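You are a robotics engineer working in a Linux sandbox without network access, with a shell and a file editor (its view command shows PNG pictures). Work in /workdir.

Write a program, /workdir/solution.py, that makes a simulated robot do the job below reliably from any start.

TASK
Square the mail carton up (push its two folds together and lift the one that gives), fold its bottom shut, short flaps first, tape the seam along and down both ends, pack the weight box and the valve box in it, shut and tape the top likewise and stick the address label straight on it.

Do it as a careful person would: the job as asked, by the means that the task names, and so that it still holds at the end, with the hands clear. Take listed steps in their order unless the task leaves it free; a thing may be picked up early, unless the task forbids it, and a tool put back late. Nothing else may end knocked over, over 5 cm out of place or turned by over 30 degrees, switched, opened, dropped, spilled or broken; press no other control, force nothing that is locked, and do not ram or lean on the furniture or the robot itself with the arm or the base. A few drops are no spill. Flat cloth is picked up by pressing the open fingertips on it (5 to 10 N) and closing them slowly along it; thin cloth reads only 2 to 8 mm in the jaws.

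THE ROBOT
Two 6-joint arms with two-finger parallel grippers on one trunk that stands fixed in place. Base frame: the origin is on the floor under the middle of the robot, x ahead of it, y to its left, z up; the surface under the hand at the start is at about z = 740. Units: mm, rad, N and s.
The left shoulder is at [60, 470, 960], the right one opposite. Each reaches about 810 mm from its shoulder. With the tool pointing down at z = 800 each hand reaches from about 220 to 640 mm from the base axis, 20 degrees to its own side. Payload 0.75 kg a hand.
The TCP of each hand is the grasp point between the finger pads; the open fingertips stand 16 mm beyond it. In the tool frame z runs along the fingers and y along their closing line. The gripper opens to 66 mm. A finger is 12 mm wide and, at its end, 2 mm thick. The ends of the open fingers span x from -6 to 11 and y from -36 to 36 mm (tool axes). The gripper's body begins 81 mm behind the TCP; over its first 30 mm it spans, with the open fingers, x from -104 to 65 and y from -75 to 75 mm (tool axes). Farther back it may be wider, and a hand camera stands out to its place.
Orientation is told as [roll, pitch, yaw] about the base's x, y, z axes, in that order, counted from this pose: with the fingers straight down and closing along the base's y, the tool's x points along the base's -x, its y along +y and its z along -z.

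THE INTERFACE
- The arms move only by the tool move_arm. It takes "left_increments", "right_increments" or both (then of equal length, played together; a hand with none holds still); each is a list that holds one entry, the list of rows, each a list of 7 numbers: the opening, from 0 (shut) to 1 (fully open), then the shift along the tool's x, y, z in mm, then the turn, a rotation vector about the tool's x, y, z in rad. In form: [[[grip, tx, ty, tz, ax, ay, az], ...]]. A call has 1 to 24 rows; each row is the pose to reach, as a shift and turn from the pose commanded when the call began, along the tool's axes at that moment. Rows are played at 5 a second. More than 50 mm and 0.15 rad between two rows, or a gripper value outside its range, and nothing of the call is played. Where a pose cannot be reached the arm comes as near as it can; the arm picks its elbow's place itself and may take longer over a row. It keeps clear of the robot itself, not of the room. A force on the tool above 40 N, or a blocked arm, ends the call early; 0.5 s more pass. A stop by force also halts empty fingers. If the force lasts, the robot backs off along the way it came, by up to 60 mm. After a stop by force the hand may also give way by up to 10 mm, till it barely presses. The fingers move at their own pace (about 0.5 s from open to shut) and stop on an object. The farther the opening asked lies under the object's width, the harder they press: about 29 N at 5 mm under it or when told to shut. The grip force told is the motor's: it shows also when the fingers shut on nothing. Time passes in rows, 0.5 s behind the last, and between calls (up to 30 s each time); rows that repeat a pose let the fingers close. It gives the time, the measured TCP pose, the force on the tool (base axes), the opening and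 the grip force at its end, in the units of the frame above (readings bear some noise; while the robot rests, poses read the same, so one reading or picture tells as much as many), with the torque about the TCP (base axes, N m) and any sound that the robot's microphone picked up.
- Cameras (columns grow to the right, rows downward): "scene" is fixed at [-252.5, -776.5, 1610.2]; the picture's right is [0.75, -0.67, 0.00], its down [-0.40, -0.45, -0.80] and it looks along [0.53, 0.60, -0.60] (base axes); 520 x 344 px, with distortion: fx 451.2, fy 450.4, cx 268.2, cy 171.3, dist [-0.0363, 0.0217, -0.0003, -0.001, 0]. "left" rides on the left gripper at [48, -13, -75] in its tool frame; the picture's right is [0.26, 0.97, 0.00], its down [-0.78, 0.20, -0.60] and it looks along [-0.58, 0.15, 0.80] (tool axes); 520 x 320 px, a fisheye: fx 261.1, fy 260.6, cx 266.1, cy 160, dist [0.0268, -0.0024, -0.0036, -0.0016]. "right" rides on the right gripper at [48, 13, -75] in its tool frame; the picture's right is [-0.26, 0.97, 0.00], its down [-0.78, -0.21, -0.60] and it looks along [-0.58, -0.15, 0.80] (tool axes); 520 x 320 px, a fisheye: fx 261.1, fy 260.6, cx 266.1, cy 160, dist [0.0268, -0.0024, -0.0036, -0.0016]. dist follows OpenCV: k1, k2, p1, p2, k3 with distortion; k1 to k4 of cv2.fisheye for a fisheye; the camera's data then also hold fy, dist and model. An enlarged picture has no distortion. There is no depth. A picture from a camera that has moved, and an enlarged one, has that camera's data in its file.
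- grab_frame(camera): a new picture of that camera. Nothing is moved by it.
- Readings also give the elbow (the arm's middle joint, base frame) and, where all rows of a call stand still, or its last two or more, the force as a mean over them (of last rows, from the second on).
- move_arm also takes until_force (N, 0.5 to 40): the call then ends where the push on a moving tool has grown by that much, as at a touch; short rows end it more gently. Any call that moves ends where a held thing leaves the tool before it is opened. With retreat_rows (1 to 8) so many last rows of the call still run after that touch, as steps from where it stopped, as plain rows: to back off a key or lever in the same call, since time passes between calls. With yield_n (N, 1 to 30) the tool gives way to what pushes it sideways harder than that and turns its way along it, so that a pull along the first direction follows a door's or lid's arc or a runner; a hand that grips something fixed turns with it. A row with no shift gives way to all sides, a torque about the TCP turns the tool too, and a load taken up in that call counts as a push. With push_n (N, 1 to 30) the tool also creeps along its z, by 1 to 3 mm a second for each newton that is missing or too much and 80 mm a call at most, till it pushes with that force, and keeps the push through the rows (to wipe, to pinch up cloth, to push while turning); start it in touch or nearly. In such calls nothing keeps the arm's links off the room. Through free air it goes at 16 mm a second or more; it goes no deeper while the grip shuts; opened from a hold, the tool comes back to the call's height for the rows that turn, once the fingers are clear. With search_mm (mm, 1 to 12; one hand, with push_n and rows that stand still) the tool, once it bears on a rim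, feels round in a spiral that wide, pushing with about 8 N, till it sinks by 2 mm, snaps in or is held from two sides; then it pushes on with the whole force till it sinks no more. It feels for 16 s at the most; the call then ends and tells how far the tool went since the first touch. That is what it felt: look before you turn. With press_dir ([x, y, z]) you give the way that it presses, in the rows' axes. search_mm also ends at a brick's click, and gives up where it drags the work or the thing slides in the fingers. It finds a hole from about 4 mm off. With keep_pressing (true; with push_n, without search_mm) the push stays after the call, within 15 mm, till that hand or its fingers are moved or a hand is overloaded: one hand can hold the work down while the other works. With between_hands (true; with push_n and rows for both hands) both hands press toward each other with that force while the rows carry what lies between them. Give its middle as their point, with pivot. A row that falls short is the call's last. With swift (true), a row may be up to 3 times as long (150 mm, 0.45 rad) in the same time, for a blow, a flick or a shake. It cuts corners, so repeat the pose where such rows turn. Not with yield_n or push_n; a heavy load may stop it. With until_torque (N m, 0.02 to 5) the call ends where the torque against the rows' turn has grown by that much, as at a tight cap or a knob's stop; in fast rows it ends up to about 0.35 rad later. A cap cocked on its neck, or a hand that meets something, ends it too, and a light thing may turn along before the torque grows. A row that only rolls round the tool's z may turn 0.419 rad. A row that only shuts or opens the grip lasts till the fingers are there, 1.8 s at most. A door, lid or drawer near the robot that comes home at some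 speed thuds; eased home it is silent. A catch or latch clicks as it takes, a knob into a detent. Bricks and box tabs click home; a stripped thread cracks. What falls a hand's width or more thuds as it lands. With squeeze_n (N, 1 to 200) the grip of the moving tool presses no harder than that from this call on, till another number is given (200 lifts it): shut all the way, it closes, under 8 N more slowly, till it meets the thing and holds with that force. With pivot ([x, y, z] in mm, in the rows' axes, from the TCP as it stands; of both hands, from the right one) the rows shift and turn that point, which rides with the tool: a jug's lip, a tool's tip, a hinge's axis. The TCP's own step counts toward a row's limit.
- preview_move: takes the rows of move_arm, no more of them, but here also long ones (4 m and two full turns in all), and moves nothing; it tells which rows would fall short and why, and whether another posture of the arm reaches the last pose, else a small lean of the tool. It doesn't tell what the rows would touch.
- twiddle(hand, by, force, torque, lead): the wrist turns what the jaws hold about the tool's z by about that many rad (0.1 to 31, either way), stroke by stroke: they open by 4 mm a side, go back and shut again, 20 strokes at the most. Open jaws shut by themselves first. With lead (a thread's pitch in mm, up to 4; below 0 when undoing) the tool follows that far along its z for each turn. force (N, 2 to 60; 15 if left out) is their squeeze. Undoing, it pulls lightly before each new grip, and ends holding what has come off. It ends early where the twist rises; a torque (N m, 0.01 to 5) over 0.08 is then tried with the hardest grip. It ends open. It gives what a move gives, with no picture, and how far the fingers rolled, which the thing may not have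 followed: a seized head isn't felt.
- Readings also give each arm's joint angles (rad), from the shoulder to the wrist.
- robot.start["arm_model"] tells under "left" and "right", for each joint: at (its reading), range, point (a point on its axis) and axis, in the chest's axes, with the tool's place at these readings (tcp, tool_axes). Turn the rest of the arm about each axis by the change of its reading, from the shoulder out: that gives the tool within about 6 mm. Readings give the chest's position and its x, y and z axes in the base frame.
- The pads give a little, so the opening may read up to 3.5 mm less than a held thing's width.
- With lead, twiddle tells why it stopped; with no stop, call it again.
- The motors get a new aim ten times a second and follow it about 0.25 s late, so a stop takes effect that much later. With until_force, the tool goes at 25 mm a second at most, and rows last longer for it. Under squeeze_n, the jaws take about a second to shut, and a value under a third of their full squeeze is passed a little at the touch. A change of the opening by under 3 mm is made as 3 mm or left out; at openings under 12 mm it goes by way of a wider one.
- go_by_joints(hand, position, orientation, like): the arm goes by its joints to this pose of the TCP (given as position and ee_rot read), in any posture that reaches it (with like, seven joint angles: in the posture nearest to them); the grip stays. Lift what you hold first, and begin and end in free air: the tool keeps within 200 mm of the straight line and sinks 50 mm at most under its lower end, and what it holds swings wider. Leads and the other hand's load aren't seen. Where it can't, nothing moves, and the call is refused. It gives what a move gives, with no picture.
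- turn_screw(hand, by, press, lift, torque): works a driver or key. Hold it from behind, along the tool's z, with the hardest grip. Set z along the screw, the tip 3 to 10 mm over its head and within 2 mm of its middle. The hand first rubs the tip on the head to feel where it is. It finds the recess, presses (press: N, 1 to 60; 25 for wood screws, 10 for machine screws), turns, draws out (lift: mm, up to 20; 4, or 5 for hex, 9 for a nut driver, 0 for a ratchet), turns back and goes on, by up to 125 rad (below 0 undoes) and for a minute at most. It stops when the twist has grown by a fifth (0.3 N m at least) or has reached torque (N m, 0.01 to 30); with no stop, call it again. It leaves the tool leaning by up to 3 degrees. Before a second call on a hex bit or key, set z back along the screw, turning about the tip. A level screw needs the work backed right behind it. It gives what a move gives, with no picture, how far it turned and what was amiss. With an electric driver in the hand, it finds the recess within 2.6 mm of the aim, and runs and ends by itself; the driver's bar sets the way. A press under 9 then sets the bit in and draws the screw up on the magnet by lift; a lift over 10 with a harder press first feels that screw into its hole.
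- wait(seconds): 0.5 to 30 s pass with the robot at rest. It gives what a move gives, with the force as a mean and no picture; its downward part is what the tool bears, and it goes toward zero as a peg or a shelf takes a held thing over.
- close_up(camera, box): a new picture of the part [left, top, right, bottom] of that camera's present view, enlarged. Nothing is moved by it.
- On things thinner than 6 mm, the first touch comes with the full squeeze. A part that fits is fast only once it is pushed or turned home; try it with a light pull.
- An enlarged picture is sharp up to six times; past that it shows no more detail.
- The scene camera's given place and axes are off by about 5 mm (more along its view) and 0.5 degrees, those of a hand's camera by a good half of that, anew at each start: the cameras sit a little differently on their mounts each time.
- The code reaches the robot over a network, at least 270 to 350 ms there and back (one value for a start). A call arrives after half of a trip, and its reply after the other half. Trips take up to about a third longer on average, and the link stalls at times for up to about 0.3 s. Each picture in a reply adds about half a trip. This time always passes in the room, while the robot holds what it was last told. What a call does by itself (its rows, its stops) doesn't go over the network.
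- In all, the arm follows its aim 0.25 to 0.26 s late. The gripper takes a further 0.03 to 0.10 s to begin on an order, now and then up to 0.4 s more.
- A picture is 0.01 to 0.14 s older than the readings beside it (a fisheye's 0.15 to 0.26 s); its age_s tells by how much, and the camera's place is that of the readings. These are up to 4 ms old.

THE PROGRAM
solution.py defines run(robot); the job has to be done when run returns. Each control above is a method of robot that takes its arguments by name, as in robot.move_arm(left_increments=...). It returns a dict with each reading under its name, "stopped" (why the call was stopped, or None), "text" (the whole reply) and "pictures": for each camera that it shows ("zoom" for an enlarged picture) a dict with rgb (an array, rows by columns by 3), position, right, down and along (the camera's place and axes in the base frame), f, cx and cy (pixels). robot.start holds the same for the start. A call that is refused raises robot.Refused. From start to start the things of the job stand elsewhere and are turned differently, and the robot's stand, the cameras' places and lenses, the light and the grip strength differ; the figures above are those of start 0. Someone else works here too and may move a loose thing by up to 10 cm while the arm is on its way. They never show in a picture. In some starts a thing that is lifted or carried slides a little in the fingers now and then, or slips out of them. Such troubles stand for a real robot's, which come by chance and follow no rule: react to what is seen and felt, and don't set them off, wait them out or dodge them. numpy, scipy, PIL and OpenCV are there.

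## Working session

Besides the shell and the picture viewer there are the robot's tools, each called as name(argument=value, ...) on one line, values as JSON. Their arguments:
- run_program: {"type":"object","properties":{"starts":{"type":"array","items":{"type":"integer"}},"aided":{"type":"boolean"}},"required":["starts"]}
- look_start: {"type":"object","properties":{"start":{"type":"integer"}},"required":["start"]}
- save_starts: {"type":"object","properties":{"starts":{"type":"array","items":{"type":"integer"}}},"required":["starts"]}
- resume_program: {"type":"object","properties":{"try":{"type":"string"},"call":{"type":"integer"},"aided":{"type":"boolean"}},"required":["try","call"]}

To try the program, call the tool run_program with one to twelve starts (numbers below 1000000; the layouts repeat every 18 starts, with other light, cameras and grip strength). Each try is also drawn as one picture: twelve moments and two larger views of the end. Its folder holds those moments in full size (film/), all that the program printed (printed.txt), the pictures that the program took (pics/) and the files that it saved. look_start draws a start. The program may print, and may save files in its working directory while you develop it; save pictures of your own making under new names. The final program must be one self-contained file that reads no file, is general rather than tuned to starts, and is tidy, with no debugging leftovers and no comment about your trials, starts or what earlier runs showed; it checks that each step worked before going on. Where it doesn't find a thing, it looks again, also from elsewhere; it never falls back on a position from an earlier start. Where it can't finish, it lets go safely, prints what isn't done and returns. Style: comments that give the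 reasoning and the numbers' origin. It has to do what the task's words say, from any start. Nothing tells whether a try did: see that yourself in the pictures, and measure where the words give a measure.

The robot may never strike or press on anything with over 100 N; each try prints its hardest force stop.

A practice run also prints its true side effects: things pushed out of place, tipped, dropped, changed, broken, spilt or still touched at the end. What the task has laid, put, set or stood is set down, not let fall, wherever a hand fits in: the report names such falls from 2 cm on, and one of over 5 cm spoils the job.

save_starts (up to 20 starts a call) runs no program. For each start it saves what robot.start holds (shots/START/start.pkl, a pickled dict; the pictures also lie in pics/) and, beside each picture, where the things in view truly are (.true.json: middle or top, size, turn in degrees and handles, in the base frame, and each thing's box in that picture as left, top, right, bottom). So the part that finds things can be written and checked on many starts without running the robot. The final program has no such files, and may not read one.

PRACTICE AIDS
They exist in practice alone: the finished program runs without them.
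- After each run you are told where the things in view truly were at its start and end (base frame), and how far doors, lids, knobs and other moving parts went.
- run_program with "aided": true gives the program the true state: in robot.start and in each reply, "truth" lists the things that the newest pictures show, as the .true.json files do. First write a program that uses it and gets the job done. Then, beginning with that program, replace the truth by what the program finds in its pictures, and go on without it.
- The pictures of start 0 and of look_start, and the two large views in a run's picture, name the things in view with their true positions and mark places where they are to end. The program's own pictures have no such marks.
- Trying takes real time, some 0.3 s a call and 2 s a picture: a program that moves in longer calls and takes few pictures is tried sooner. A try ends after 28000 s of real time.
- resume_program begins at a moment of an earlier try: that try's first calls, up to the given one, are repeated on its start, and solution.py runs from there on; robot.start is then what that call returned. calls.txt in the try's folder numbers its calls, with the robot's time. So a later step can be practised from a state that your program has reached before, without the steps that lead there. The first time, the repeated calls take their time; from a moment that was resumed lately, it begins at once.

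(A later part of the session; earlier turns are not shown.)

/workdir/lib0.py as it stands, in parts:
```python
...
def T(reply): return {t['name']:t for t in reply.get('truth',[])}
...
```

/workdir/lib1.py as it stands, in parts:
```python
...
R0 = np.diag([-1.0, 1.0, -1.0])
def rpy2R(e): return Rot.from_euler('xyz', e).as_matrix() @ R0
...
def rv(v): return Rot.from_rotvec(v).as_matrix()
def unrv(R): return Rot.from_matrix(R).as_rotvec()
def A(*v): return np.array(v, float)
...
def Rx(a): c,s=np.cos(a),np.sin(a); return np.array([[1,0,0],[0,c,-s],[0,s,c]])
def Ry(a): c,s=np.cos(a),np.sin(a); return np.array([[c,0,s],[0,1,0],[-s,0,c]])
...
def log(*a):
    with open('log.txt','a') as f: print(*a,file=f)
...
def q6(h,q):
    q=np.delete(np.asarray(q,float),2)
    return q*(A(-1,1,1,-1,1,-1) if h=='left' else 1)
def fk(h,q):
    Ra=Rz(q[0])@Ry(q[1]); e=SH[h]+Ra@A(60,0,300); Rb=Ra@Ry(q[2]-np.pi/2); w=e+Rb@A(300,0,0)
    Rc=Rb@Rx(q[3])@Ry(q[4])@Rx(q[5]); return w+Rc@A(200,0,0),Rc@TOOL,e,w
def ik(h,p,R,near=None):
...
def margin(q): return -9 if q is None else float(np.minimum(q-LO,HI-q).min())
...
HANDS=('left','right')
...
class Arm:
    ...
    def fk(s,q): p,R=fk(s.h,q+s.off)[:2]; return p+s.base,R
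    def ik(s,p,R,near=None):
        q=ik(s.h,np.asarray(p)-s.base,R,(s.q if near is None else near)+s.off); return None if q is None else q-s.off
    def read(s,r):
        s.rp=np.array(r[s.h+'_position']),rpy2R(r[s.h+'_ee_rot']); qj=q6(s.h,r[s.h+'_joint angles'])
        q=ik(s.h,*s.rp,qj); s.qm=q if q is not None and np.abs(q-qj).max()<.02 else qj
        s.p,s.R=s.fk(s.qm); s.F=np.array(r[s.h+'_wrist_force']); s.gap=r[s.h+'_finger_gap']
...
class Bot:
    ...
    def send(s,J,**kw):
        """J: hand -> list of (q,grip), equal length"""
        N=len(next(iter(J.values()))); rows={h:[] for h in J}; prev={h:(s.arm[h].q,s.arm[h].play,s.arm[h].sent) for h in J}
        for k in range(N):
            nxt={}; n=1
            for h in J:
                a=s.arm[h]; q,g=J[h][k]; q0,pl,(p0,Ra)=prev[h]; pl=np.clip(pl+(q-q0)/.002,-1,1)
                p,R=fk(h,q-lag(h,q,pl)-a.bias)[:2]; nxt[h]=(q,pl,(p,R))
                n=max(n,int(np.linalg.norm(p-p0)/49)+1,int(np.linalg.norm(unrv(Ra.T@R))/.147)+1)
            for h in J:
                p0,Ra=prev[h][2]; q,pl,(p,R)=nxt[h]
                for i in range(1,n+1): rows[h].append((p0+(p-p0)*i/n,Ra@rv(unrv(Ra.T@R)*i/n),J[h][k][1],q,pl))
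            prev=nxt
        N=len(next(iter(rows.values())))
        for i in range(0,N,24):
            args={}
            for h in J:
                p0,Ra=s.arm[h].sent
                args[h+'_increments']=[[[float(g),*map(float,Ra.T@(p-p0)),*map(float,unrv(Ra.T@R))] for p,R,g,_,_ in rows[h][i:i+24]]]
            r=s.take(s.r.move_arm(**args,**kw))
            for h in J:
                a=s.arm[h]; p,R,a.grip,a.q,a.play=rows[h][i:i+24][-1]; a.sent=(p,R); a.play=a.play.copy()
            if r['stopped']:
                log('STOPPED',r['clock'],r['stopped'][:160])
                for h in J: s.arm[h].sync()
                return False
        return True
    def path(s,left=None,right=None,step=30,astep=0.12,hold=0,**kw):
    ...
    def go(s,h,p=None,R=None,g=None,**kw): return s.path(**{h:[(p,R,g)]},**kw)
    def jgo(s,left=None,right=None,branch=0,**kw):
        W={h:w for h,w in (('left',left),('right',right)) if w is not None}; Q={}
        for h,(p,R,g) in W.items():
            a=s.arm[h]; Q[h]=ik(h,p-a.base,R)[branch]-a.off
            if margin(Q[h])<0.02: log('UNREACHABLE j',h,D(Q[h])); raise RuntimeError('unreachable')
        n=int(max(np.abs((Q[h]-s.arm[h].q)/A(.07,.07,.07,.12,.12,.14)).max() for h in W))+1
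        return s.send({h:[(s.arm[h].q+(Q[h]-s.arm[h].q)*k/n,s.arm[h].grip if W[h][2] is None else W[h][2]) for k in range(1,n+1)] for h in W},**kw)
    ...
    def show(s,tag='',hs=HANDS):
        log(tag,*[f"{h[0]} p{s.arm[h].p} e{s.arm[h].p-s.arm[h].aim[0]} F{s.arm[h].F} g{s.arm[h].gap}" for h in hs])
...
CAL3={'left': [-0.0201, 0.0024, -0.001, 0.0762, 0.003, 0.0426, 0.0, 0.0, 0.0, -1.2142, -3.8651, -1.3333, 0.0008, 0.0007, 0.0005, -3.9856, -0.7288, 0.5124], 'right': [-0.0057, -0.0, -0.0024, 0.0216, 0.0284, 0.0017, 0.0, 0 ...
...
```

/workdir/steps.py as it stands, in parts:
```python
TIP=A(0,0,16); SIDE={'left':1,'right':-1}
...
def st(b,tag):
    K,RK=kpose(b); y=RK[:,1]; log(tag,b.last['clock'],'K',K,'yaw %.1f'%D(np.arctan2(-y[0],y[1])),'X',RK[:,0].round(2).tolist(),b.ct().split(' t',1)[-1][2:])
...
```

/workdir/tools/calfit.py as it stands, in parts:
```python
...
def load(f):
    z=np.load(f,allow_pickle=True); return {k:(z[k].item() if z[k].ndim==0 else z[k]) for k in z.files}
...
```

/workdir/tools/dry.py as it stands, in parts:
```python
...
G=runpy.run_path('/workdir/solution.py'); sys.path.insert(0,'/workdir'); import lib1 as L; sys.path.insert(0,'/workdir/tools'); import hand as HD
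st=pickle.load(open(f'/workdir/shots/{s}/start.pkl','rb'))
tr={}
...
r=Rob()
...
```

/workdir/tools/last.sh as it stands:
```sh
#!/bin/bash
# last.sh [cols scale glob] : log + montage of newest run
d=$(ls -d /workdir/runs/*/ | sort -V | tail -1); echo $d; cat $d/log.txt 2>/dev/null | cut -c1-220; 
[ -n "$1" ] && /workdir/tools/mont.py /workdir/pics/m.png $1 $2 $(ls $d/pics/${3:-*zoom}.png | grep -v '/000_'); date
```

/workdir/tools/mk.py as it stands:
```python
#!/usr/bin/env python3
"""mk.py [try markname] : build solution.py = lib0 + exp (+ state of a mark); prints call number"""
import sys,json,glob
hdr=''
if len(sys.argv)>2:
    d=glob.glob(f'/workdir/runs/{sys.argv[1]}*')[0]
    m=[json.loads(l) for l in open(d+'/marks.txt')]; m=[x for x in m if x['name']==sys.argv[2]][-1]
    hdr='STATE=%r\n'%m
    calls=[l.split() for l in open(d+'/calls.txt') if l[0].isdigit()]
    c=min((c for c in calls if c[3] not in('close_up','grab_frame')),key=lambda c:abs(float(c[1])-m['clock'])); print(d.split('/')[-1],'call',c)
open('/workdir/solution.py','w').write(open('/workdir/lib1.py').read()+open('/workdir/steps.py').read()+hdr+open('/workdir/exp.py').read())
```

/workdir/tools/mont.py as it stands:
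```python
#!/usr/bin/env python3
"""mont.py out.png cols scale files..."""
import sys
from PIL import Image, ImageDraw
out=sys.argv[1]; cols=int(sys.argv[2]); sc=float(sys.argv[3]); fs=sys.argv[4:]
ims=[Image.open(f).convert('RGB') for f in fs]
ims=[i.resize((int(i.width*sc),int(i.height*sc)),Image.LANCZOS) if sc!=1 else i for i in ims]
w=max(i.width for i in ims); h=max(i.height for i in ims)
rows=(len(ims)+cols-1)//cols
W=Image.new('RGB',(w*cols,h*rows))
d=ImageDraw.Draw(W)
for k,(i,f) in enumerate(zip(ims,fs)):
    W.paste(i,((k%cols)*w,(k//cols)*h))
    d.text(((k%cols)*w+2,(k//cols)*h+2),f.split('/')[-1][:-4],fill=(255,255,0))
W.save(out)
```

```bash
cd /workdir && tools/last.sh 2 1
```

```text
/workdir/runs/033_start3/
up l p[330.3   0.5 875.3] e[-1.6  0.5 -0.7] F[ 2.7 -5.3 -6.4] g59.1 r p[ 454.  -303.2  875.3] e[-1.2  1.8 -0.7] F[-8.4  0.2  3.5] g59.1
   dq [-3.6  3.4  4.  -6.  11.3 -0.1] bias [-6.1 20.   2.4  1.4 -1.  -2.9] play [ 1. -1.  1.  1.  1.  1.] q [ -53.6   38.5  120.  -170.2   69.1   82.4] sent-read [ 6.3  0.3 27.8]
there l p[290.4 -19.4 988.6] e[-0.4  2.8  0.3] F[ 0.5 -1.2 -5.4] g0.0 r p[ 434.9 -311.5  989.4] e[-0.4  0.1  1.2] F[10.1 -1.4 -0.1] g39.9
   dq [  7.3  -7.8  10.6 -63.6   2.7  47.9] bias [-6.1 20.   2.4  1.4 -1.  -2.9] play [-1. -1. -1.  1.  1. -1.] q [-61.7  10.5 105.1 -24.3  13.5  20.6] sent-read [ 1.9 -1.6 30.1]
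clock: 183.0
left_position: [299.0, -12.9, 992.6]
left_ee_rot: [-0.196, -0.899, -0.962]
left_wrist_force: [0.5, -1.2, -5.4]
left_wrist_torque: [-0.14, -0.09, 0.06]
left_finger_gap: 0.0
left_grasp_force: 25.7
left_joint angles: [1.072, 0.176, 0.0, 1.843, 0.476, 0.239, -0.396]
left_elbow: [113.1, 371.
settle l p[289.4 -22.3 990.3] e[-1.4 -0.1  2. ] F[-3.2  7.2  0.7] g0.0 r p[ 434.9 -311.5  989.6] e[-0.4  0.1  1.3] F[ 9.3  0.3 -1.7] g39.9
   dq [ -3.   -5.    1.7   6.5  -0.9 -11.6] bias [  0.5  16.9  12.  -25.    0.1  25. ] play [-1.  1. -1.  1. -1. -1.] q [-61.7  10.5 105.1 -24.3  13.5  20.6] sent-read [ 3.7 -4.1 10.4]
settle l p[289.  -23.4 987.7] e[-1.7 -1.2 -0.5] F[-4.5  6.6 -0.1] g0.0 r p[ 434.9 -311.5  989.6] e[-0.4  0.1  1.3] F[10.5  0.4 -1. ] g39.9
   dq [ -3.    1.5   1.7 -17.8  -4.8  16.9] bias [ -0.7  12.4  12.  -22.4   0.1  20.3] play [ 1.  1. -1. -1. -1.  1.] q [-61.7  10.5 105.1 -24.3  13.5  20.6] sent-read [ 6.3 -2.1 10.6]
settle l p[290.2 -23.5 987.7] e[-0.6 -1.3 -0.5] F[-4.4  7.  -1.3] g0.0 r p[ 434.9 -311.5  989.6] e[-0.4  0.1  1.3] F[ 9.9 -0.2  0.3] g39.9
   dq [-1.5  3.6 -4.  -3.8  2.3 -1.2] bias [ -3.4  12.4  12.  -25.   -1.8  25. ] play [ 1.  1. -1.  1.  1. -1.] q [-61.7  10.5 105.1 -24.3  13.5  20.6] sent-read [ 5.9 -0.6  9.4]
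settle l p[290.2 -23.5 987.7] e[-0.6 -1.3 -0.5] F[-4.4  7.  -1.3] g0.0 r p[ 434.9 -311.5  989.6] e[-0.4  0.1  1.3] F[ 9.9 -0.2  0.3] g39.9
   dq [-1.5  3.6 -4.  -3.8  2.3 -1.2] bias [ -3.4  12.4  12.  -25.   -1.8  25. ] play [ 1.  1. -1.  1.  1. -1.] q [-61.7  10.5 105.1 -24.3  13.5  20.6] sent-read [ 5.9 -0.6  9.4]
20 l p[306.5 -61.4 983.2] e[ 0.   1.4 -0.7] F[-5.6 12.8  0.5] g0.0 r p[ 421.3 -278.6  984.3] e[ 1.5 -6.9  2.3] F[10.4 -4.6  0.5] g39.9
   dq [  0.1  -2.5   5.1   7.8  -0.8 -13.6] bias [ -3.4  12.4  12.  -25.   -1.8  25. ] play [-1.  1. -1.  1.  1. -1.] q [-62.4  18.8  92.  -15.5  20.7  11.4] sent-read [ 3.9 -3.6 10. ]
clock: 188.7
left_position: [314.0, -55.3, 987.1]
left_ee_rot: [-0.16, -0.848, -0.998]
left_wrist_force: [-5.6, 12.8, 0.5]
left_wrist_torque: [-0.18, -0.07, 0.0]
left_finger_gap: 0.0
left_grasp_force: 25.4
left_joint angles: [1.089, 0.328, 0.0, 1.609, 0.264, 0.361, -0.187]
left_elbow: [131.1, 334.9,
70 l p[313.8 -82.  961.3] e[ 1.4 -4.1 12.5] F[ 1.2 -0.8 10.6] g0.0 r p[ 410.3 -245.6  963.3] e[ 3.  -5.9  6.9] F[10.2 -3.5  5. ] g39.9
   dq [ -0.8  -9.6 -13.6  -6.2  -6.2   3. ] bias [ -3.4  12.4  12.  -25.   -1.8  25. ] play [-1.  1.  1. -1. -1.  1.] q [-62.6  24.2  90.6 -17.5  16.7  13.5] sent-read [ 0.9  4.  -9.1]
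clock: 190.8
left_position: [322.7, -75.3, 965.2]
left_ee_rot: [-0.161, -0.88, -0.997]
left_wrist_force: [1.2, -0.8, 10.6]
left_wrist_torque: [0.16, 0.02, -0.03]
left_finger_gap: 0.0
left_grasp_force: 26.0
left_joint angles: [1.094, 0.417, 0.0, 1.564, 0.307, 0.288, -0.234]
left_elbow: [141.0, 313.9,
70 190.8 K [ 377.  -161.5  876.3] yaw 21.5 X [0.0, 0.0, -1.0]  bb:0 bt:1 bw:91 Fb:0 Ft:-0 lb:59 lt:0 lw:89 rb:62 rt:-0 rw:89
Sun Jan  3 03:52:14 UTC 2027
```

View /workdir/pics/m.png

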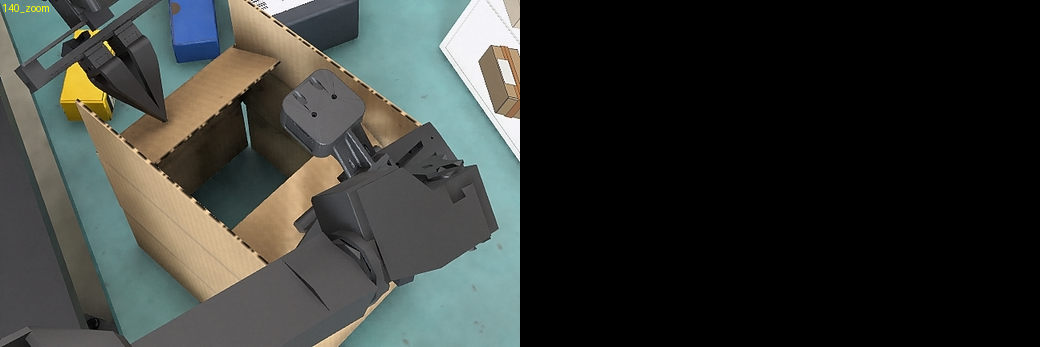

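```bash
cd /workdir && python3 - <<'E'
s=open('lib1.py').read()
s=s.replace("""            if r['stopped']:
                log('STOPPED'""","""            for h in J:
                a=s.arm[h]
                if not r['stopped']: open('data.jsonl','a').write(json.dumps([h,ik(h,*a.sent,a.qm).tolist(),a.qm.tolist(),r[h+'_wrist_force'],r[h+'_wrist_torque'],a.play.tolist()])+'\\n')
            if r['stopped']:
                log('STOPPED'""")
open('lib1.py','w').write(s)
E
cat > exp.py <<'E'
def run(robot):
    b=Bot(robot,CAL3); rng=np.random.default_rng(0); import lib_none if False else None
E
cat > exp.py <<'E'
def run(robot):
    b=Bot(robot,CAL3); rng=np.random.default_rng(0); n=0
    while n<45:
        W={}
        for h,s in SIDE.items():
            for _ in range(1000):
                p=A(rng.uniform(280,520),s*rng.uniform(170,480),rng.uniform(930,1080)); R=Rx(-s*rng.uniform(-.2,1.2))@Ry(rng.uniform(-.6,.3))@rpy2R([0,0,rng.uniform(-1.3,1.3)])
                q=ik(h,p,R)
                if q is not None and margin(q[0])>.3 and q[0][4]>.4: break
            W[h]=(p,R,1)
        b.jgo(**W,); n+=1
        b.path(**{h:[(W[h][0]+rng.uniform(-12,12,3),W[h][1]@rv(rng.uniform(-.05,.05,3)),1)] for h in W},hold=3)
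E
tools/mk.py && tools/dry.py
```

```text
dry ok: 92 calls 254 s
```

run_program(starts=[3], aided=true)

```text
start 3: the program ran to its end; ended at 255 s after 91 calls; force stops 0; side effects: none; picture: runs/034_start3/film.png
truly, at the start (base frame, mm): mail carton middle [390.0, -115.0, 742.0], turned -90.0 degrees; weight box middle [420.0, 183.0, 758.0], turned -107.0 degrees; mail carton inside top [345.0, -115.0, 828.0], turned -90.0 degrees; valve box middle [277.0, 147.0, 760.0], turned 64.0 degrees; address label middle [515.0, 130.0, 815.0], turned -90.0 degrees; mail carton left bottom flap middle [300.0, -80.0, 749.0], turned to 0.0 degrees (shut 90.0, open 0.0); label feeder middle [541.0, 130.0, 777.0], turned -90.0 degrees; mail carton front bottom flap middle [296.0, -115.0, 742.0], turned to 0.0 degrees (shut 90.0, open 0.0); mail carton left wall middle [390.0, -80.0, 749.0], turned to 2.0 degrees (shut 90.0, open 0.0); mail carton back bottom flap middle [296.0, -285.0, 752.0], turned to 0.0 degrees (shut 90.0, open 0.0); mail carton left top flap middle [480.0, -80.0, 749.0], turned to 0.0 degrees (shut 90.0, open 0.0); mail carton back wall middle [390.0, -285.0, 752.0], turned to 178.0 degrees (shut 90.0, open 0.0); mail carton front top flap middle [484.0, -115.0, 742.0], turned to 0.0 degrees (shut 90.0, open 0.0); mail carton back top flap middle [484.0, -285.0, 752.0], turned to 0.0 degrees (shut 90.0, open 0.0)
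truly, at the end (base frame, mm): mail carton middle [390.0, -115.0, 742.0], turned -90.0 degrees; weight box middle [420.0, 183.0, 758.0], turned -107.0 degrees; mail carton inside top [345.0, -115.0, 828.0], turned -90.0 degrees; valve box middle [277.0, 147.0, 760.0], turned 64.0 degrees; address label middle [515.0, 130.0, 815.0], turned -90.0 degrees; label feeder middle [541.0, 130.0, 777.0], turned -90.0 degrees; mail carton back top flap middle [484.0, -285.0, 752.0], turned to 0.0 degrees (shut 90.0, open 0.0); mail carton back wall middle [390.0, -285.0, 752.0], turned to 178.0 degrees (shut 90.0, open 0.0); mail carton back bottom flap middle [296.0, -285.0, 752.0], turned to 0.0 degrees (shut 90.0, open 0.0); mail carton front top flap middle [484.0, -115.0, 742.0], turned to 0.0 degrees (shut 90.0, open 0.0); red tape gun middle [364.0, -556.0, 769.0], turned 10.0 degrees; mail carton left top flap middle [480.0, -80.0, 749.0], turned to 0.0 degrees (shut 90.0, open 0.0); leaflet middle [779.0, -200.0, 873.0], turned -90.0 degrees; mail carton left wall middle [390.0, -80.0, 749.0], turned to 2.0 degrees (shut 90.0, open 0.0); mail carton front bottom flap middle [296.0, -115.0, 742.0], turned to 0.0 degrees (shut 90.0, open 0.0); mail carton left bottom flap middle [300.0, -80.0, 749.0], turned to 0.0 degrees (shut 90.0, open 0.0)
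truly, parts that move: mail carton left bottom flap turns from 90 (shut) to 0 (open) degrees: 0 at the start, 0 to 0 on the way, 0 at the end; mail carton front bottom flap turns from 90 (shut) to 0 (open) degrees: 0 at the start, 0 to 0 on the way, 0 at the end; mail carton left wall turns from 90 (shut) to 0 (open) degrees: 2 at the start, 2 to 2 on the way, 2 at the end; mail carton back bottom flap turns from 90 (shut) to 0 (open) degrees: 0 at the start, 0 to 0 on the way, 0 at the end; mail carton left top flap turns from 90 (shut) to 0 (open) degrees: 0 at the start, 0 to 0 on the way, 0 at the end; mail carton back wall turns from 90 (shut) to 0 (open) degrees: 178 at the start, 178 to 178 on the way, 178 at the end; mail carton front top flap turns from 90 (shut) to 0 (open) degrees: 0 at the start, 0 to 0 on the way, 0 at the end; mail carton back top flap turns from 90 (shut) to 0 (open) degrees: 0 at the start, 0 to 0 on the way, 0 at the end
```

```bash
cd /workdir && cat > tools/stiff.py <<'E'
import sys,json,glob; sys.path.insert(0,'/workdir')
from lib1 import *
np.set_printoptions(precision=3,suppress=True)
def jac(h,q):
    p,R=fk(h,q)[:2]; J=np.zeros((6,6))
    for i in range(6):
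        d=np.zeros(6); d[i]=1e-5; p2,R2=fk(h,q+d)[:2]; J[:3,i]=(p2-p)/1e-2; J[3:,i]=unrv(R2@R.T)/1e-5
    return J
def grav(h,q):
    # height change of lumped points per joint: hand, wrist, forearm mid, elbow, housing offset
    def H(q):
        p,R,e,w=fk(h,q); return A(R[2,2]*.1,R[2,0]*.1,w[2]/1e3,e[2]/1e3)
    return np.array([(H(q+1e-5*np.eye(6)[i])-H(q))/1e-5 for i in range(6)])
Dd=[json.loads(l) for f in sys.argv[1:] for l in open(f)]
for hh in HANDS:
    X=[d for d in Dd if d[0]==hh]
    dq=np.array([A(*d[1])-A(*d[2]) for d in X]); tau=np.array([jac(hh,A(*d[2])).T@A(*d[3],*d[4]) for d in X]); G=np.array([grav(hh,A(*d[2])) for d in X]); pl=np.array([d[5] for d in X])
    for j in range(6):
        M=np.column_stack([tau[:,j],np.ones(len(X))]+([G[:,j,k] for k in range(4) if np.abs(G[:,j,k]).max()>1e-3]))
        c=np.linalg.lstsq(M,dq[:,j],rcond=None)[0]; r=dq[:,j]-M@c
        print(hh,j,'kp %.0f'%(-1/c[0]),'rest',c[1:]*1000,'rms mrad %.2f of %.2f'%(r.std()*1e3,dq[:,j].std()*1e3),' tau+ %.2f±%.2f tau- %.2f±%.2f'%(tau[pl[:,j]>.9,j].mean(),tau[pl[:,j]>.9,j].std(),tau[pl[:,j]<-.9,j].mean(),tau[pl[:,j]<-.9,j].std()))
E
python3 tools/stiff.py runs/034*/data.jsonl
```

```text
left 0 kp 599 rest [-5.123] rms mrad 5.05 of 5.26  tau+ -0.12±0.93 tau- 0.22±0.79
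left 1 kp 122 rest [ -28.19  -129.504   54.331  -60.104    6.544] rms mrad 14.51 of 16.14  tau+ 0.12±0.73 tau- 0.54±0.64
left 2 kp 315 rest [ -9.592  -6.106   8.756 -18.049] rms mrad 4.07 of 7.90  tau+ -1.99±0.65 tau- 2.04±0.85
left 3 kp -512 rest [12.477 42.47  11.246] rms mrad 6.45 of 6.59  tau+ 0.15±0.32 tau- -0.01±0.42
left 4 kp -887 rest [ -4.975 -53.631  41.1  ] rms mrad 6.55 of 7.19  tau+ 0.45±1.35 tau- -0.45±1.23
left 5 kp 53 rest [ -8.805 -20.178] rms mrad 7.19 of 7.23  tau+ 0.00±0.03 tau- 0.01±0.03
right 0 kp 815 rest [5.272] rms mrad 4.60 of 4.70  tau+ -0.21±0.58 tau- 0.07±0.92
right 1 kp 235 rest [ -61.15  -220.266   90.568 -158.326  121.358] rms mrad 14.04 of 15.38  tau+ 0.19±0.94 tau- 0.47±0.81
right 2 kp 308 rest [  5.632  -8.267 -17.542  25.035] rms mrad 4.24 of 9.30  tau+ -2.17±0.57 tau- 2.57±0.79
right 3 kp -647 rest [-18.296  94.72   51.359] rms mrad 5.88 of 6.93  tau+ 0.15±0.43 tau- -0.14±0.30
right 4 kp -662 rest [ -7.974 -57.273  50.297] rms mrad 6.43 of 7.31  tau+ 0.76±1.29 tau- -0.60±1.15
right 5 kp 23 rest [ 11.291 -74.065] rms mrad 7.95 of 8.30  tau+ -0.01±0.03 tau- 0.01±0.03
```

```bash
cd /workdir && cat > tools/stiff.py <<'E'
import sys,json,glob,pickle; sys.path.insert(0,'/workdir')
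from lib1 import *
from scipy.optimize import least_squares
np.set_printoptions(precision=3,suppress=True)
def jac(h,q):
    p,R=fk(h,q)[:2]; J=np.zeros((6,6))
    for i in range(6):
        d=np.zeros(6); d[i]=1e-5; p2,R2=fk(h,q+d)[:2]; J[:3,i]=(p2-p)/1e-2; J[3:,i]=unrv(R2@R.T)/1e-5
    return J
def grav(h,q):
    def H(q):
        p,R,e,w=fk(h,q); return A(R[2,2]*.1,R[2,0]*.1,w[2]/1e3,e[2]/1e3)
    return np.array([(H(q+1e-5*np.eye(6)[i])-H(q))/1e-5 for i in range(6)])
Dd=[json.loads(l) for f in sys.argv[1:] for l in open(f)]; st=pickle.load(open('/workdir/shots/3/start.pkl','rb'))
for hh in HANDS:
    X=[d for d in Dd if d[0]==hh][1::2]; p0=A(*st[hh+'_position']); print('start',p0,st[hh+'_ee_rot'],st[hh+'_wrist_force'])
    Q=np.array([d[2] for d in X]); Sn=[fk(hh,A(*d[1]))[:2] for d in X]
    tau=np.array([jac(hh,A(*d[2])).T@A(*d[3],*d[4]) for d in X]); G=np.array([grav(hh,A(*d[2])) for d in X]); pl=np.array([d[5] for d in X])
    def res(x,show=False):
        dq=np.array([ik(hh,p0+x[:3]+rv(x[3:]/1e3)@(p-p0),rv(x[3:]/1e3)@R,q)-q for (p,R),q in zip(Sn,Q)]); o=[]
        for j in range(6):
            M=np.column_stack([tau[:,j],pl[:,j]]+([G[:,j,k] for k in range(4) if np.abs(G[:,j,k]).max()>1e-3]))
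            c=np.linalg.lstsq(M,dq[:,j],rcond=None)[0]; r=dq[:,j]-M@c; o.append(r*1e3)
            if show: print(hh,j,'kp %.0f'%(-1/c[0]),'play,grav',c[1:]*1000,'rms mrad %.2f of %.2f'%(r.std()*1e3,dq[:,j].std()*1e3))
        return np.concatenate(o)
    x=least_squares(res,np.zeros(6)).x; print('E',x); res(x,True)
E
python3 tools/stiff.py runs/034*/data.jsonl
```

```text
start [ 324.8  141.5 1024.8] [0.01, 0.009, 0.0] [1.3, 0.0, -0.3]
E [ -0.609   0.164   6.429 -14.381  -9.19   -1.29 ]
left 0 kp -3653 play,grav [3.6] rms mrad 2.03 of 4.08
left 1 kp 1325 play,grav [ 16.412  33.281 -24.669  29.517  12.849] rms mrad 3.22 of 14.93
left 2 kp 1342 play,grav [  6.292 -18.398  17.724  16.216] rms mrad 3.46 of 8.31
left 3 kp -1848 play,grav [ 4.286 50.181 -6.449] rms mrad 2.60 of 5.77
left 4 kp -5145 play,grav [ 3.35  48.887 -4.45 ] rms mrad 3.31 of 5.41
left 5 kp -43 play,grav [  4.153 -14.224] rms mrad 3.26 of 5.33
start [ 274.8  -92.7 1068.3] [-0.014, 0.009, 0.0] [0.0, 0.5, -0.8]
E [ -0.934  -0.828   8.886  19.255 -12.086   1.689]
right 0 kp -24979 play,grav [3.192] rms mrad 2.20 of 3.85
right 1 kp -1550 play,grav [16.436 52.294 13.487 39.719 39.857] rms mrad 2.85 of 13.50
right 2 kp 2008 play,grav [ 8.513  8.178 -5.873 14.578] rms mrad 3.13 of 10.37
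right 3 kp 216477 play,grav [  4.296 110.062  13.706] rms mrad 3.75 of 7.59
right 4 kp -2722 play,grav [  3.687  44.799 -15.584] rms mrad 2.77 of 4.81
right 5 kp -62 play,grav [  5.608 -94.224] rms mrad 4.54 of 7.67
```

```bash
cd /workdir
cat > exp.py <<'E'
def run(robot):
    b=Bot(robot,CAL3); rng=np.random.default_rng(1); n=0
    while n<25:
        W={}
        for h,s in SIDE.items():
            for _ in range(1000):
                p=A(rng.uniform(280,560),s*rng.uniform(120,480),rng.uniform(930,1080)); R=Rx(-s*rng.uniform(-.2,1.4))@Ry(rng.uniform(-.6,.3))@rpy2R([0,0,rng.uniform(-1.3,1.3)])
                q=ik(h,p,R)
                if q is not None and margin(q[0])>.3 and q[0][4]>.4: break
            W[h]=(p,R,1)
        b.jgo(**W,); n+=1
        b.path(**{h:[(W[h][0]+rng.uniform(-12,12,3),W[h][1]@rv(rng.uniform(-.05,.05,3)),1)] for h in W},hold=3)
    b.jgo(right=(A(350,-400,1000),R0,1)); open('data.jsonl','a').write('"contact"\n')
    for p,e in ((A(330,450,740),(0,0,0)),(A(560,480,740),(0,0,0)),(A(420,430,740),(-.7,0,-1.2)),(A(600,450,740),(0,-.7,0)),(A(420,440,740),(.5,0,1))):
        R=Rx(e[0])@Ry(e[1])@rpy2R([0,0,e[2]]); P=p-R@TIP
        b.jgo(left=(P+A(0,0,150),R,0)); b.go('left',P+A(0,0,15),step=20)
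        for d in range(0,45,4):
            ok=b.go('left',P-A(0,0,d),hold=2); b.show(d,['left'])
            if not ok or b.L.F[2]>27: break
        if e==(0,0,0):
            for y in (4,8,12,16): b.go('left',P+A(0,y,-d),hold=2); b.show(y,['left'])
        b.go('left',P+A(0,0,150))
E
tools/mk.py && tools/dry.py
```

```text
40 l p[421.6 441.6 709.4] e[ 1.6  1.3 -2.8] F[0 0 0] g20
44 l p[421.6 441.6 705.4] e[ 1.6  1.3 -2.8] F[0 0 0] g20
UNREACHABLE left [589.7 450.  786.5] [ -0.  -40.1   0. ] [  -1.1   33.6  108.   135.8    2.1 -144.4] [ -1.1  30.8 108.2  54.2   1.6 -62.7]
UNREACHABLE left [589.7 450.  786.5] [ -0.  -40.1   0. ] [  -1.1   33.6  108.   135.8    2.1 -144.4] [ -1.1  30.8 108.2  54.2   1.6 -62.7]
  File "/workdir/solution.py", line 163, in go
    def go(s,h,p=None,R=None,g=None,**kw): return s.path(**{h:[(p,R,g)]},**kw)
                                                  ~~~~~~^^^^^^^^^^^^^^^^^^^^^^
  File "/workdir/solution.py", line 158, in path
    log('UNREACHABLE',h,pp,D(R2rpy(RR)),None if q2 is None else D(q2),D(q[h])); raise RuntimeError('unreachable')
                                                                                ^^^^^^^^^^^^^^^^^^^^^^^^^^^^^^^^^
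RuntimeError: unreachable
```

```bash
cd /workdir && sed -i 's/(A(600,450,740),(0,-.7,0))/(A(620,450,740),(0,-.35,0))/' exp.py && tools/mk.py && tools/dry.py | tail -3
```

```text
dry ok: 138 calls 305 s
```

run_program(starts=[1], aided=true)

```text
start 1: the program ran to its end; ended at 239 s after 100 calls; force stops 2, the hardest at 48 N; side effects: none; picture: runs/035_start1/film.png
truly, at the start (base frame, mm): mail carton middle [390.0, -115.0, 742.0], turned -90.0 degrees; weight box middle [392.0, 224.0, 758.0], turned 154.0 degrees; mail carton inside top [345.0, -115.0, 828.0], turned -90.0 degrees; valve box middle [342.0, 80.0, 760.0], turned 106.0 degrees; address label middle [515.0, 130.0, 815.0], turned -90.0 degrees; mail carton left bottom flap middle [300.0, -80.0, 749.0], turned to 0.0 degrees (shut 90.0, open 0.0); mail carton left wall middle [390.0, -80.0, 749.0], turned to 2.0 degrees (shut 90.0, open 0.0); mail carton front bottom flap middle [296.0, -115.0, 742.0], turned to 0.0 degrees (shut 90.0, open 0.0); mail carton left top flap middle [480.0, -80.0, 749.0], turned to 0.0 degrees (shut 90.0, open 0.0); mail carton front top flap middle [484.0, -115.0, 742.0], turned to 0.0 degrees (shut 90.0, open 0.0); mail carton back bottom flap middle [296.0, -285.0, 752.0], turned to 0.0 degrees (shut 90.0, open 0.0); mail carton back wall middle [390.0, -285.0, 752.0], turned to 178.0 degrees (shut 90.0, open 0.0); mail carton back top flap middle [484.0, -285.0, 752.0], turned to 0.0 degrees (shut 90.0, open 0.0); label feeder middle [541.0, 130.0, 777.0], turned -90.0 degrees
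truly, at the end (base frame, mm): mail carton middle [390.0, -115.0, 742.0], turned -90.0 degrees; weight box middle [392.0, 224.0, 758.0], turned 154.0 degrees; mail carton inside top [345.0, -115.0, 828.0], turned -90.0 degrees; valve box middle [342.0, 80.0, 760.0], turned 106.0 degrees; address label middle [515.0, 130.0, 815.0], turned -90.0 degrees; red tape gun middle [364.0, -556.0, 769.0], turned 10.0 degrees; mail carton back wall middle [390.0, -285.0, 752.0], turned to 178.0 degrees (shut 90.0, open 0.0); mail carton back bottom flap middle [296.0, -285.0, 752.0], turned to 0.0 degrees (shut 90.0, open 0.0); mail carton back top flap middle [484.0, -285.0, 752.0], turned to 0.0 degrees (shut 90.0, open 0.0); label feeder middle [541.0, 130.0, 777.0], turned -90.0 degrees; mail carton front bottom flap middle [296.0, -115.0, 742.0], turned to 0.0 degrees (shut 90.0, open 0.0); mail carton front top flap middle [484.0, -115.0, 742.0], turned to 0.0 degrees (shut 90.0, open 0.0); mail carton left wall middle [390.0, -80.0, 749.0], turned to 2.0 degrees (shut 90.0, open 0.0); mail carton left bottom flap middle [300.0, -80.0, 749.0], turned to 0.0 degrees (shut 90.0, open 0.0); mail carton left top flap middle [480.0, -80.0, 749.0], turned to 0.0 degrees (shut 90.0, open 0.0)
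truly, parts that move: mail carton left bottom flap turns from 90 (shut) to 0 (open) degrees: 0 at the start, 0 to 0 on the way, 0 at the end; mail carton left wall turns from 90 (shut) to 0 (open) degrees: 2 at the start, 2 to 2 on the way, 2 at the end; mail carton front bottom flap turns from 90 (shut) to 0 (open) degrees: 0 at the start, 0 to 0 on the way, 0 at the end; mail carton left top flap turns from 90 (shut) to 0 (open) degrees: 0 at the start, 0 to 0 on the way, 0 at the end; mail carton front top flap turns from 90 (shut) to 0 (open) degrees: 0 at the start, 0 to 0 on the way, 0 at the end; mail carton back bottom flap turns from 90 (shut) to 0 (open) degrees: 0 at the start, 0 to 0 on the way, 0 at the end; mail carton back wall turns from 90 (shut) to 0 (open) degrees: 178 at the start, 178 to 178 on the way, 178 at the end; mail carton back top flap turns from 90 (shut) to 0 (open) degrees: 0 at the start, 0 to 0 on the way, 0 at the end
```

```bash
cd /workdir && tools/last.sh | head -70
```

```text
/workdir/runs/035_start1/
0 l p[327.4 446.4 754.3] e[-2.6 -3.6 -1.7] F[2.8 0.1 3.6] g0.0
4 l p[327.4 446.5 753.8] e[-2.6 -3.5  1.8] F[-2.9  2.3 18.6] g0.0
8 l p[327.3 446.8 753.6] e[-2.7 -3.2  5.6] F[-12.9   4.   35.3] g0.0
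4 l p[327.3 446.9 753.5] e[-2.7 -7.1  5.5] F[-7.1 -3.  33.4] g0.0
8 l p[327.3 447.1 753.5] e[ -2.7 -10.9   5.5] F[-9.2 -9.5 30.2] g0.0
12 l p[327.3 447.3 753.4] e[ -2.7 -14.7   5.4] F[ -7.8 -16.2  33.9] g0.0
STOPPED 172.6 stopped in row 3 (left hand): the force on the tool passed its limit at 48 N (the readings are from after the stop); the commanded pose is now the measured one
16 l p[327.4 447.3 754. ] e[0. 0. 0.] F[ 0.8 -0.4  3.7] g0.0
0 l p[557.8 479.6 753.5] e[-2.2 -0.4 -2.5] F[2.4 0.3 4.4] g0.0
4 l p[557.9 479.6 753.3] e[-2.1 -0.4  1.3] F[-7.8 -0.6 11. ] g0.0
8 l p[558.  479.7 753.2] e[-2.  -0.3  5.2] F[-11.2  -1.   15.3] g0.0
12 l p[558.1 479.8 752.8] e[-1.9 -0.2  8.8] F[-20.9  -1.5  22.8] g0.0
16 l p[558.2 480.  752.6] e[-1.8  0.  12.6] F[-20.   -1.7  27.9] g0.0
4 l p[558.2 480.1 752.6] e[-1.8 -3.9 12.6] F[-24.8  -3.1  27.8] g0.0
STOPPED 190.1 stopped in row 2 (left hand): the force on the tool passed its limit at 40 N (the readings are from after the stop); the commanded pose is now the measured one
8 l p[558.3 479.9 753.1] e[0. 0. 0.] F[ 0.  -0.5  7.8] g0.0
12 l p[561.8 483.4 753. ] e[ 1.8 -8.6 13. ] F[-22.   -6.   19.7] g0.0
16 l p[561.8 483.6 752.9] e[  1.8 -12.4  12.9] F[-16.7  -6.4  18.3] g0.0
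0 l p[422.6 440.6 753.6] e[2.6 0.3 1.4] F[-6.2 -1.6  4.3] g0.0
4 l p[423.4 440.8 752.9] e[3.4 0.5 4.7] F[-5.8  1.8 11. ] g0.0
8 l p[423.7 441.  752.7] e[3.7 0.7 8.5] F[-11.3   2.2  18.7] g0.0
12 l p[423.8 441.  752.5] e[ 3.8  0.7 12.3] F[-17.9   1.   29.2] g0.0
0 l p[611.3 450.5 755.7] e[-3.3  0.5  0.6] F[-10.9   0.2   5.9] g0.2
4 l p[613.1 450.6 755.5] e[-1.4  0.6  4.5] F[-12.9   1.2  10.3] g0.0
8 l p[615.7 450.5 755.5] e[1.2 0.5 8.4] F[-14.7   0.4  13.5] g0.0
12 l p[617.4 450.3 755.3] e[ 2.9  0.3 12.2] F[-18.4  -0.4  15.7] g0.0
16 l p[619.  450.2 755.1] e[ 4.5  0.2 16. ] F[-21.4  -0.5  20.8] g0.0
20 l p[620.1 450.1 755.2] e[ 5.6  0.1 20.1] F[-23.8   0.9  24.3] g0.0
24 l p[621.1 449.9 755.2] e[ 6.6 -0.1 24.1] F[-27.4   1.   29.1] g0.2
0 l p[422.2 432.5 758.4] e[2.2 0.1 4.3] F[-8.6  0.7  8.4] g0.0
4 l p[422.6 432.2 758.1] e[ 2.6 -0.1  8.1] F[-10.3  -1.2  16.2] g0.0
8 l p[423.2 432.1 757.9] e[ 3.2 -0.2 11.9] F[-16.1  -0.4  25.4] g0.0
12 l p[423.3 432.1 757.8] e[ 3.3 -0.3 15.8] F[-20.4   0.7  33.2] g0.0
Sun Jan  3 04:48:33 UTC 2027
```

```bash
cd /workdir && cat > tools/stiff.py <<'E'
import sys,json,glob,pickle; sys.path.insert(0,'/workdir')
from lib1 import *
from scipy.optimize import least_squares
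np.set_printoptions(precision=2,suppress=True)
def jac(h,q):
    p,R=fk(h,q)[:2]; J=np.zeros((6,6))
    for i in range(6):
        d=np.zeros(6); d[i]=1e-5; p2,R2=fk(h,q+d)[:2]; J[:3,i]=(p2-p)/1e-2; J[3:,i]=unrv(R2@R.T)/1e-5
    return J
def grav(h,q):
    def H(q):
        p,R,e,w=fk(h,q); return 9.81e-3*(.8*(w+90*R[:,2]-15*R[:,0])[2]+.6*w[2]+.9*e[2])
    return np.array([(H(q+1e-5*np.eye(6)[i])-H(q))/1e-5 for i in range(6)])
for run,s in (('034_start3',3),('035_start1',1)):
  Dd=[json.loads(l) for l in open(f'/workdir/runs/{run}/data.jsonl')]; st=pickle.load(open(f'/workdir/shots/{s}/start.pkl','rb'))
  C=[]
  if 'contact' in Dd: i=Dd.index('contact'); Dd,C=Dd[:i],Dd[i+1:]
  for hh in HANDS:
    X=[d for d in Dd if d[0]==hh]; p0=A(*st[hh+'_position']); Ra=rpy2R(st[hh+'_ee_rot']); q0=q6(hh,st[hh+'_joint angles'])
    Q=np.array([d[2] for d in X]); Sn=[fk(hh,A(*d[1]))[:2] for d in X]
    G=np.array([grav(hh,A(*d[2])) for d in X]); pl=np.array([d[5] for d in X])
    def res(x,show=False):
        E=R0@Ra.T
        dq=np.array([ik(hh,p0+x[:3]+E@(p-p0),E@R,q)-q for (p,R),q in zip(Sn,Q)]); o=[]
        for j in range(6):
            m=np.abs(pl[:,j])>.9
            M=np.column_stack([pl[:,j]]+([G[:,j],np.abs(G[:,j])*pl[:,j]] if 0<j<3 else [G[:,j]] if j else []))[m]
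            c=np.linalg.lstsq(M,dq[m,j],rcond=None)[0]; r=dq[m,j]-M@c; o.append(r*1e3)
            if show: print('  ',j,'play,grav,load',c*1000,'rms mrad %.2f'%(r.std()*1e3),'G %.1f..%.1f'%(G[:,j].min(),G[:,j].max()))
        return np.concatenate(o)
    x=least_squares(res,np.zeros(3)).x; print(run,hh,'E',x,'start dq',(ik(hh,p0+x,R0,q0)-ik(hh,p0,Ra,q0))*1e3,'G',grav(hh,q0)); res(x,True)
  prev=None
  for d in C:
    if d[0]!='left': continue
    dq=A(*d[1])-A(*d[2]); tau=jac('left',A(*d[2])).T@A(*d[3],*d[4])
    if fk('left',A(*d[2]))[0][2]<765: print((dq*1e3).round(1),tau.round(1))
    else: print()
E
python3 tools/stiff.py | cat -s
```

```text
034_start3 left E [-0.22  0.87  4.84] start dq [  0.54 -13.01   2.16   0.73  -2.58   0.47] G [ 0.   -7.01 -4.18  0.09 -0.06 -0.  ]
   0 play,grav,load [3.24] rms mrad 2.60 G 0.0..0.0
   1 play,grav,load [9.72 2.6  1.35] rms mrad 2.87 G -8.4..-1.6
   2 play,grav,load [16.32  0.72 -2.24] rms mrad 3.77 G -4.5..-3.0
   3 play,grav,load [ 3.81 -2.52] rms mrad 4.28 G -0.6..0.2
   4 play,grav,load [3.35 1.72] rms mrad 3.43 G -0.4..0.4
   5 play,grav,load [ 3.32 -2.94] rms mrad 4.43 G -0.0..0.1
034_start3 right E [-0.17 -1.28  6.48] start dq [ -0.72 -14.39  -0.83  -0.9   -1.4   -0.77] G [ 0.   -7.3  -4.14 -0.1  -0.05  0.  ]
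   0 play,grav,load [3.08] rms mrad 2.58 G 0.0..0.0
   1 play,grav,load [8.51 2.7  1.25] rms mrad 2.76 G -9.0..-1.9
   2 play,grav,load [ 9.31  1.11 -0.14] rms mrad 3.45 G -4.6..-3.3
   3 play,grav,load [4.24 1.95] rms mrad 4.25 G -0.3..0.6
   4 play,grav,load [3.65 4.15] rms mrad 3.51 G -0.5..0.3
   5 play,grav,load [ 4.76 34.39] rms mrad 5.04 G -0.1..0.0
035_start1 left E [0.04 1.84 4.46] start dq [  3.1  -13.56   4.07  -1.69  -3.4    2.87] G [ 0.   -6.94 -4.14  0.1  -0.05 -0.  ]
   0 play,grav,load [3.85] rms mrad 2.22 G 0.0..0.0
   1 play,grav,load [7.8  2.11 1.35] rms mrad 2.20 G -9.7..-2.3
   2 play,grav,load [6.1  1.3  0.39] rms mrad 3.05 G -4.4..-2.6
   3 play,grav,load [ 5.57 -1.19] rms mrad 3.93 G -0.6..0.3
   4 play,grav,load [4.63 2.55] rms mrad 3.43 G -0.5..0.5
   5 play,grav,load [ 5.36 18.31] rms mrad 4.37 G -0.0..0.1
035_start1 right E [ 0.46 -0.74  5.96] start dq [ -1.9  -11.49  -2.63   0.22  -0.88  -1.83] G [ 0.   -7.67 -4.18 -0.09 -0.06  0.  ]
   0 play,grav,load [3.31] rms mrad 2.32 G 0.0..0.0
   1 play,grav,load [6.49 2.34 1.67] rms mrad 2.13 G -9.1..-2.7
   2 play,grav,load [4.66 1.32 0.76] rms mrad 2.30 G -4.3..-2.9
   3 play,grav,load [3.66 3.94] rms mrad 4.29 G -0.3..0.6
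   4 play,grav,load [ 4.48 -2.01] rms mrad 2.93 G -0.4..0.5
   5 play,grav,load [ 5.28 -2.48] rms mrad 5.16 G -0.1..0.1

[  1.2   6.7   2.9  49.8   0.7 -44.1] [ 0.1 -1.3 -1.5 -0.  -0.3 -0. ]
[  0.5  19.7   1.6  50.3 -12.1 -45.4] [ 0.6 -4.1 -0.6  0.1  0.9 -0. ]
[  0.4  34.7  -2.5  48.  -23.  -43.6] [ 0.8 -6.4  2.3  0.3  3.  -0. ]
[ 13.3  31.3   1.   53.  -22.9 -31.3] [-0.9 -7.1 -0.4 -0.4  2.  -0.1]
[ 24.1  28.3   2.9  62.7 -26.  -32.2] [-2.7 -6.1  0.7 -1.   2.3 -0.1]
[ 38.3  27.3   1.9  62.8 -23.2 -20.3] [-4.4 -7.2 -0.2 -1.7  2.4 -0.2]

[ 4.5  4.6  6.3 -3.2 -6.4  2.3] [ 0.1 -2.4 -1.7 -0.  -0.2 -0. ]
[  4.3  12.5   4.7  -3.2 -12.6   2. ] [-0.2 -3.6  0.5 -0.1  1.9 -0. ]
[  4.1  20.2   3.2  -3.2 -20.5   1.8] [-0.4 -5.   0.8 -0.1  2.6 -0. ]
[  3.9  27.4   0.9  -3.1 -27.7   1.6] [-0.5 -7.   2.4 -0.1  4.4 -0. ]
[  3.5  35.   -2.4  -3.1 -35.3   1.2] [-0.6 -9.2  1.3 -0.3  4.7 -0.1]
[ 11.3  35.3  -6.   -3.1 -34.3   9. ] [-1.2 -8.4  2.9 -0.5  5.5 -0.1]
[ 17.3  34.8  -8.4   6.2 -22.4   9.8] [-2.7 -5.1  3.6 -0.9  4.7 -0.1]
[ 23.2  35.3  -9.7  11.2 -21.   10.9] [-2.9 -5.3  2.3 -1.   3.9 -0.1]

[ 1.9 10.3 -1.5  0.1 -6.1 -0.4] [-0.9 -0.1  2.2  0.5  1.6  0. ]
[  0.9  18.6  -1.7  -1.3 -11.6   2.2] [ 0.3 -2.6  0.9  0.3  1.9  0. ]
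[  0.1  29.1  -3.6  -4.6 -17.6   6.8] [ 0.4 -4.3  2.   0.6  3.1 -0.1]
[ -1.3  39.7  -7.5  -4.  -22.9   8.2] [-0.  -6.7  3.3  0.7  4.8 -0.2]

[-1.6 16.5 -9.  -3.2 -6.1  1.6] [ 0.  -0.8  2.6 -0.   1.9 -0. ]
[-0.9 21.9 -8.9 -8.5 -9.   6.2] [ 0.6 -2.7  2.1  0.1  2.1 -0.1]
[ -1.5  25.8  -5.8  -5.3 -13.8   2.6] [ 0.  -4.1  1.9  0.   2.3  0. ]
[ -1.1  31.3  -5.7  -6.4 -17.6   3.4] [-0.5 -4.5  2.6 -0.   2.9  0. ]
[ -1.5  37.2  -3.5  -3.6 -20.6   1.1] [-0.6 -6.7  2.2 -0.   3.1  0. ]
[ -1.1  45.1  -4.   -5.3 -23.    3.4] [ 0.2 -8.2  2.   0.1  3.3  0. ]
[ -1.   52.8  -4.2  -4.4 -26.6   0.4] [  0.2 -10.1   2.    0.1   3.7   0. ]

[  0.7  18.5  -6.5  -8.  -10.9   6.8] [ 0.1 -1.   2.6 -0.6  2.1 -0. ]
[  2.9  28.   -7.9  -9.1 -17.7   4.8] [-0.6 -3.4  2.1 -0.6  2.8  0. ]
[  3.1  37.3  -7.   -4.8 -26.6  -1.2] [-0.6 -5.4  3.3 -0.8  4.3  0.1]
[  3.9  47.7  -8.5  -2.3 -34.6  -5.7] [-0.4 -7.2  4.2 -0.7  5.5  0.2]
```

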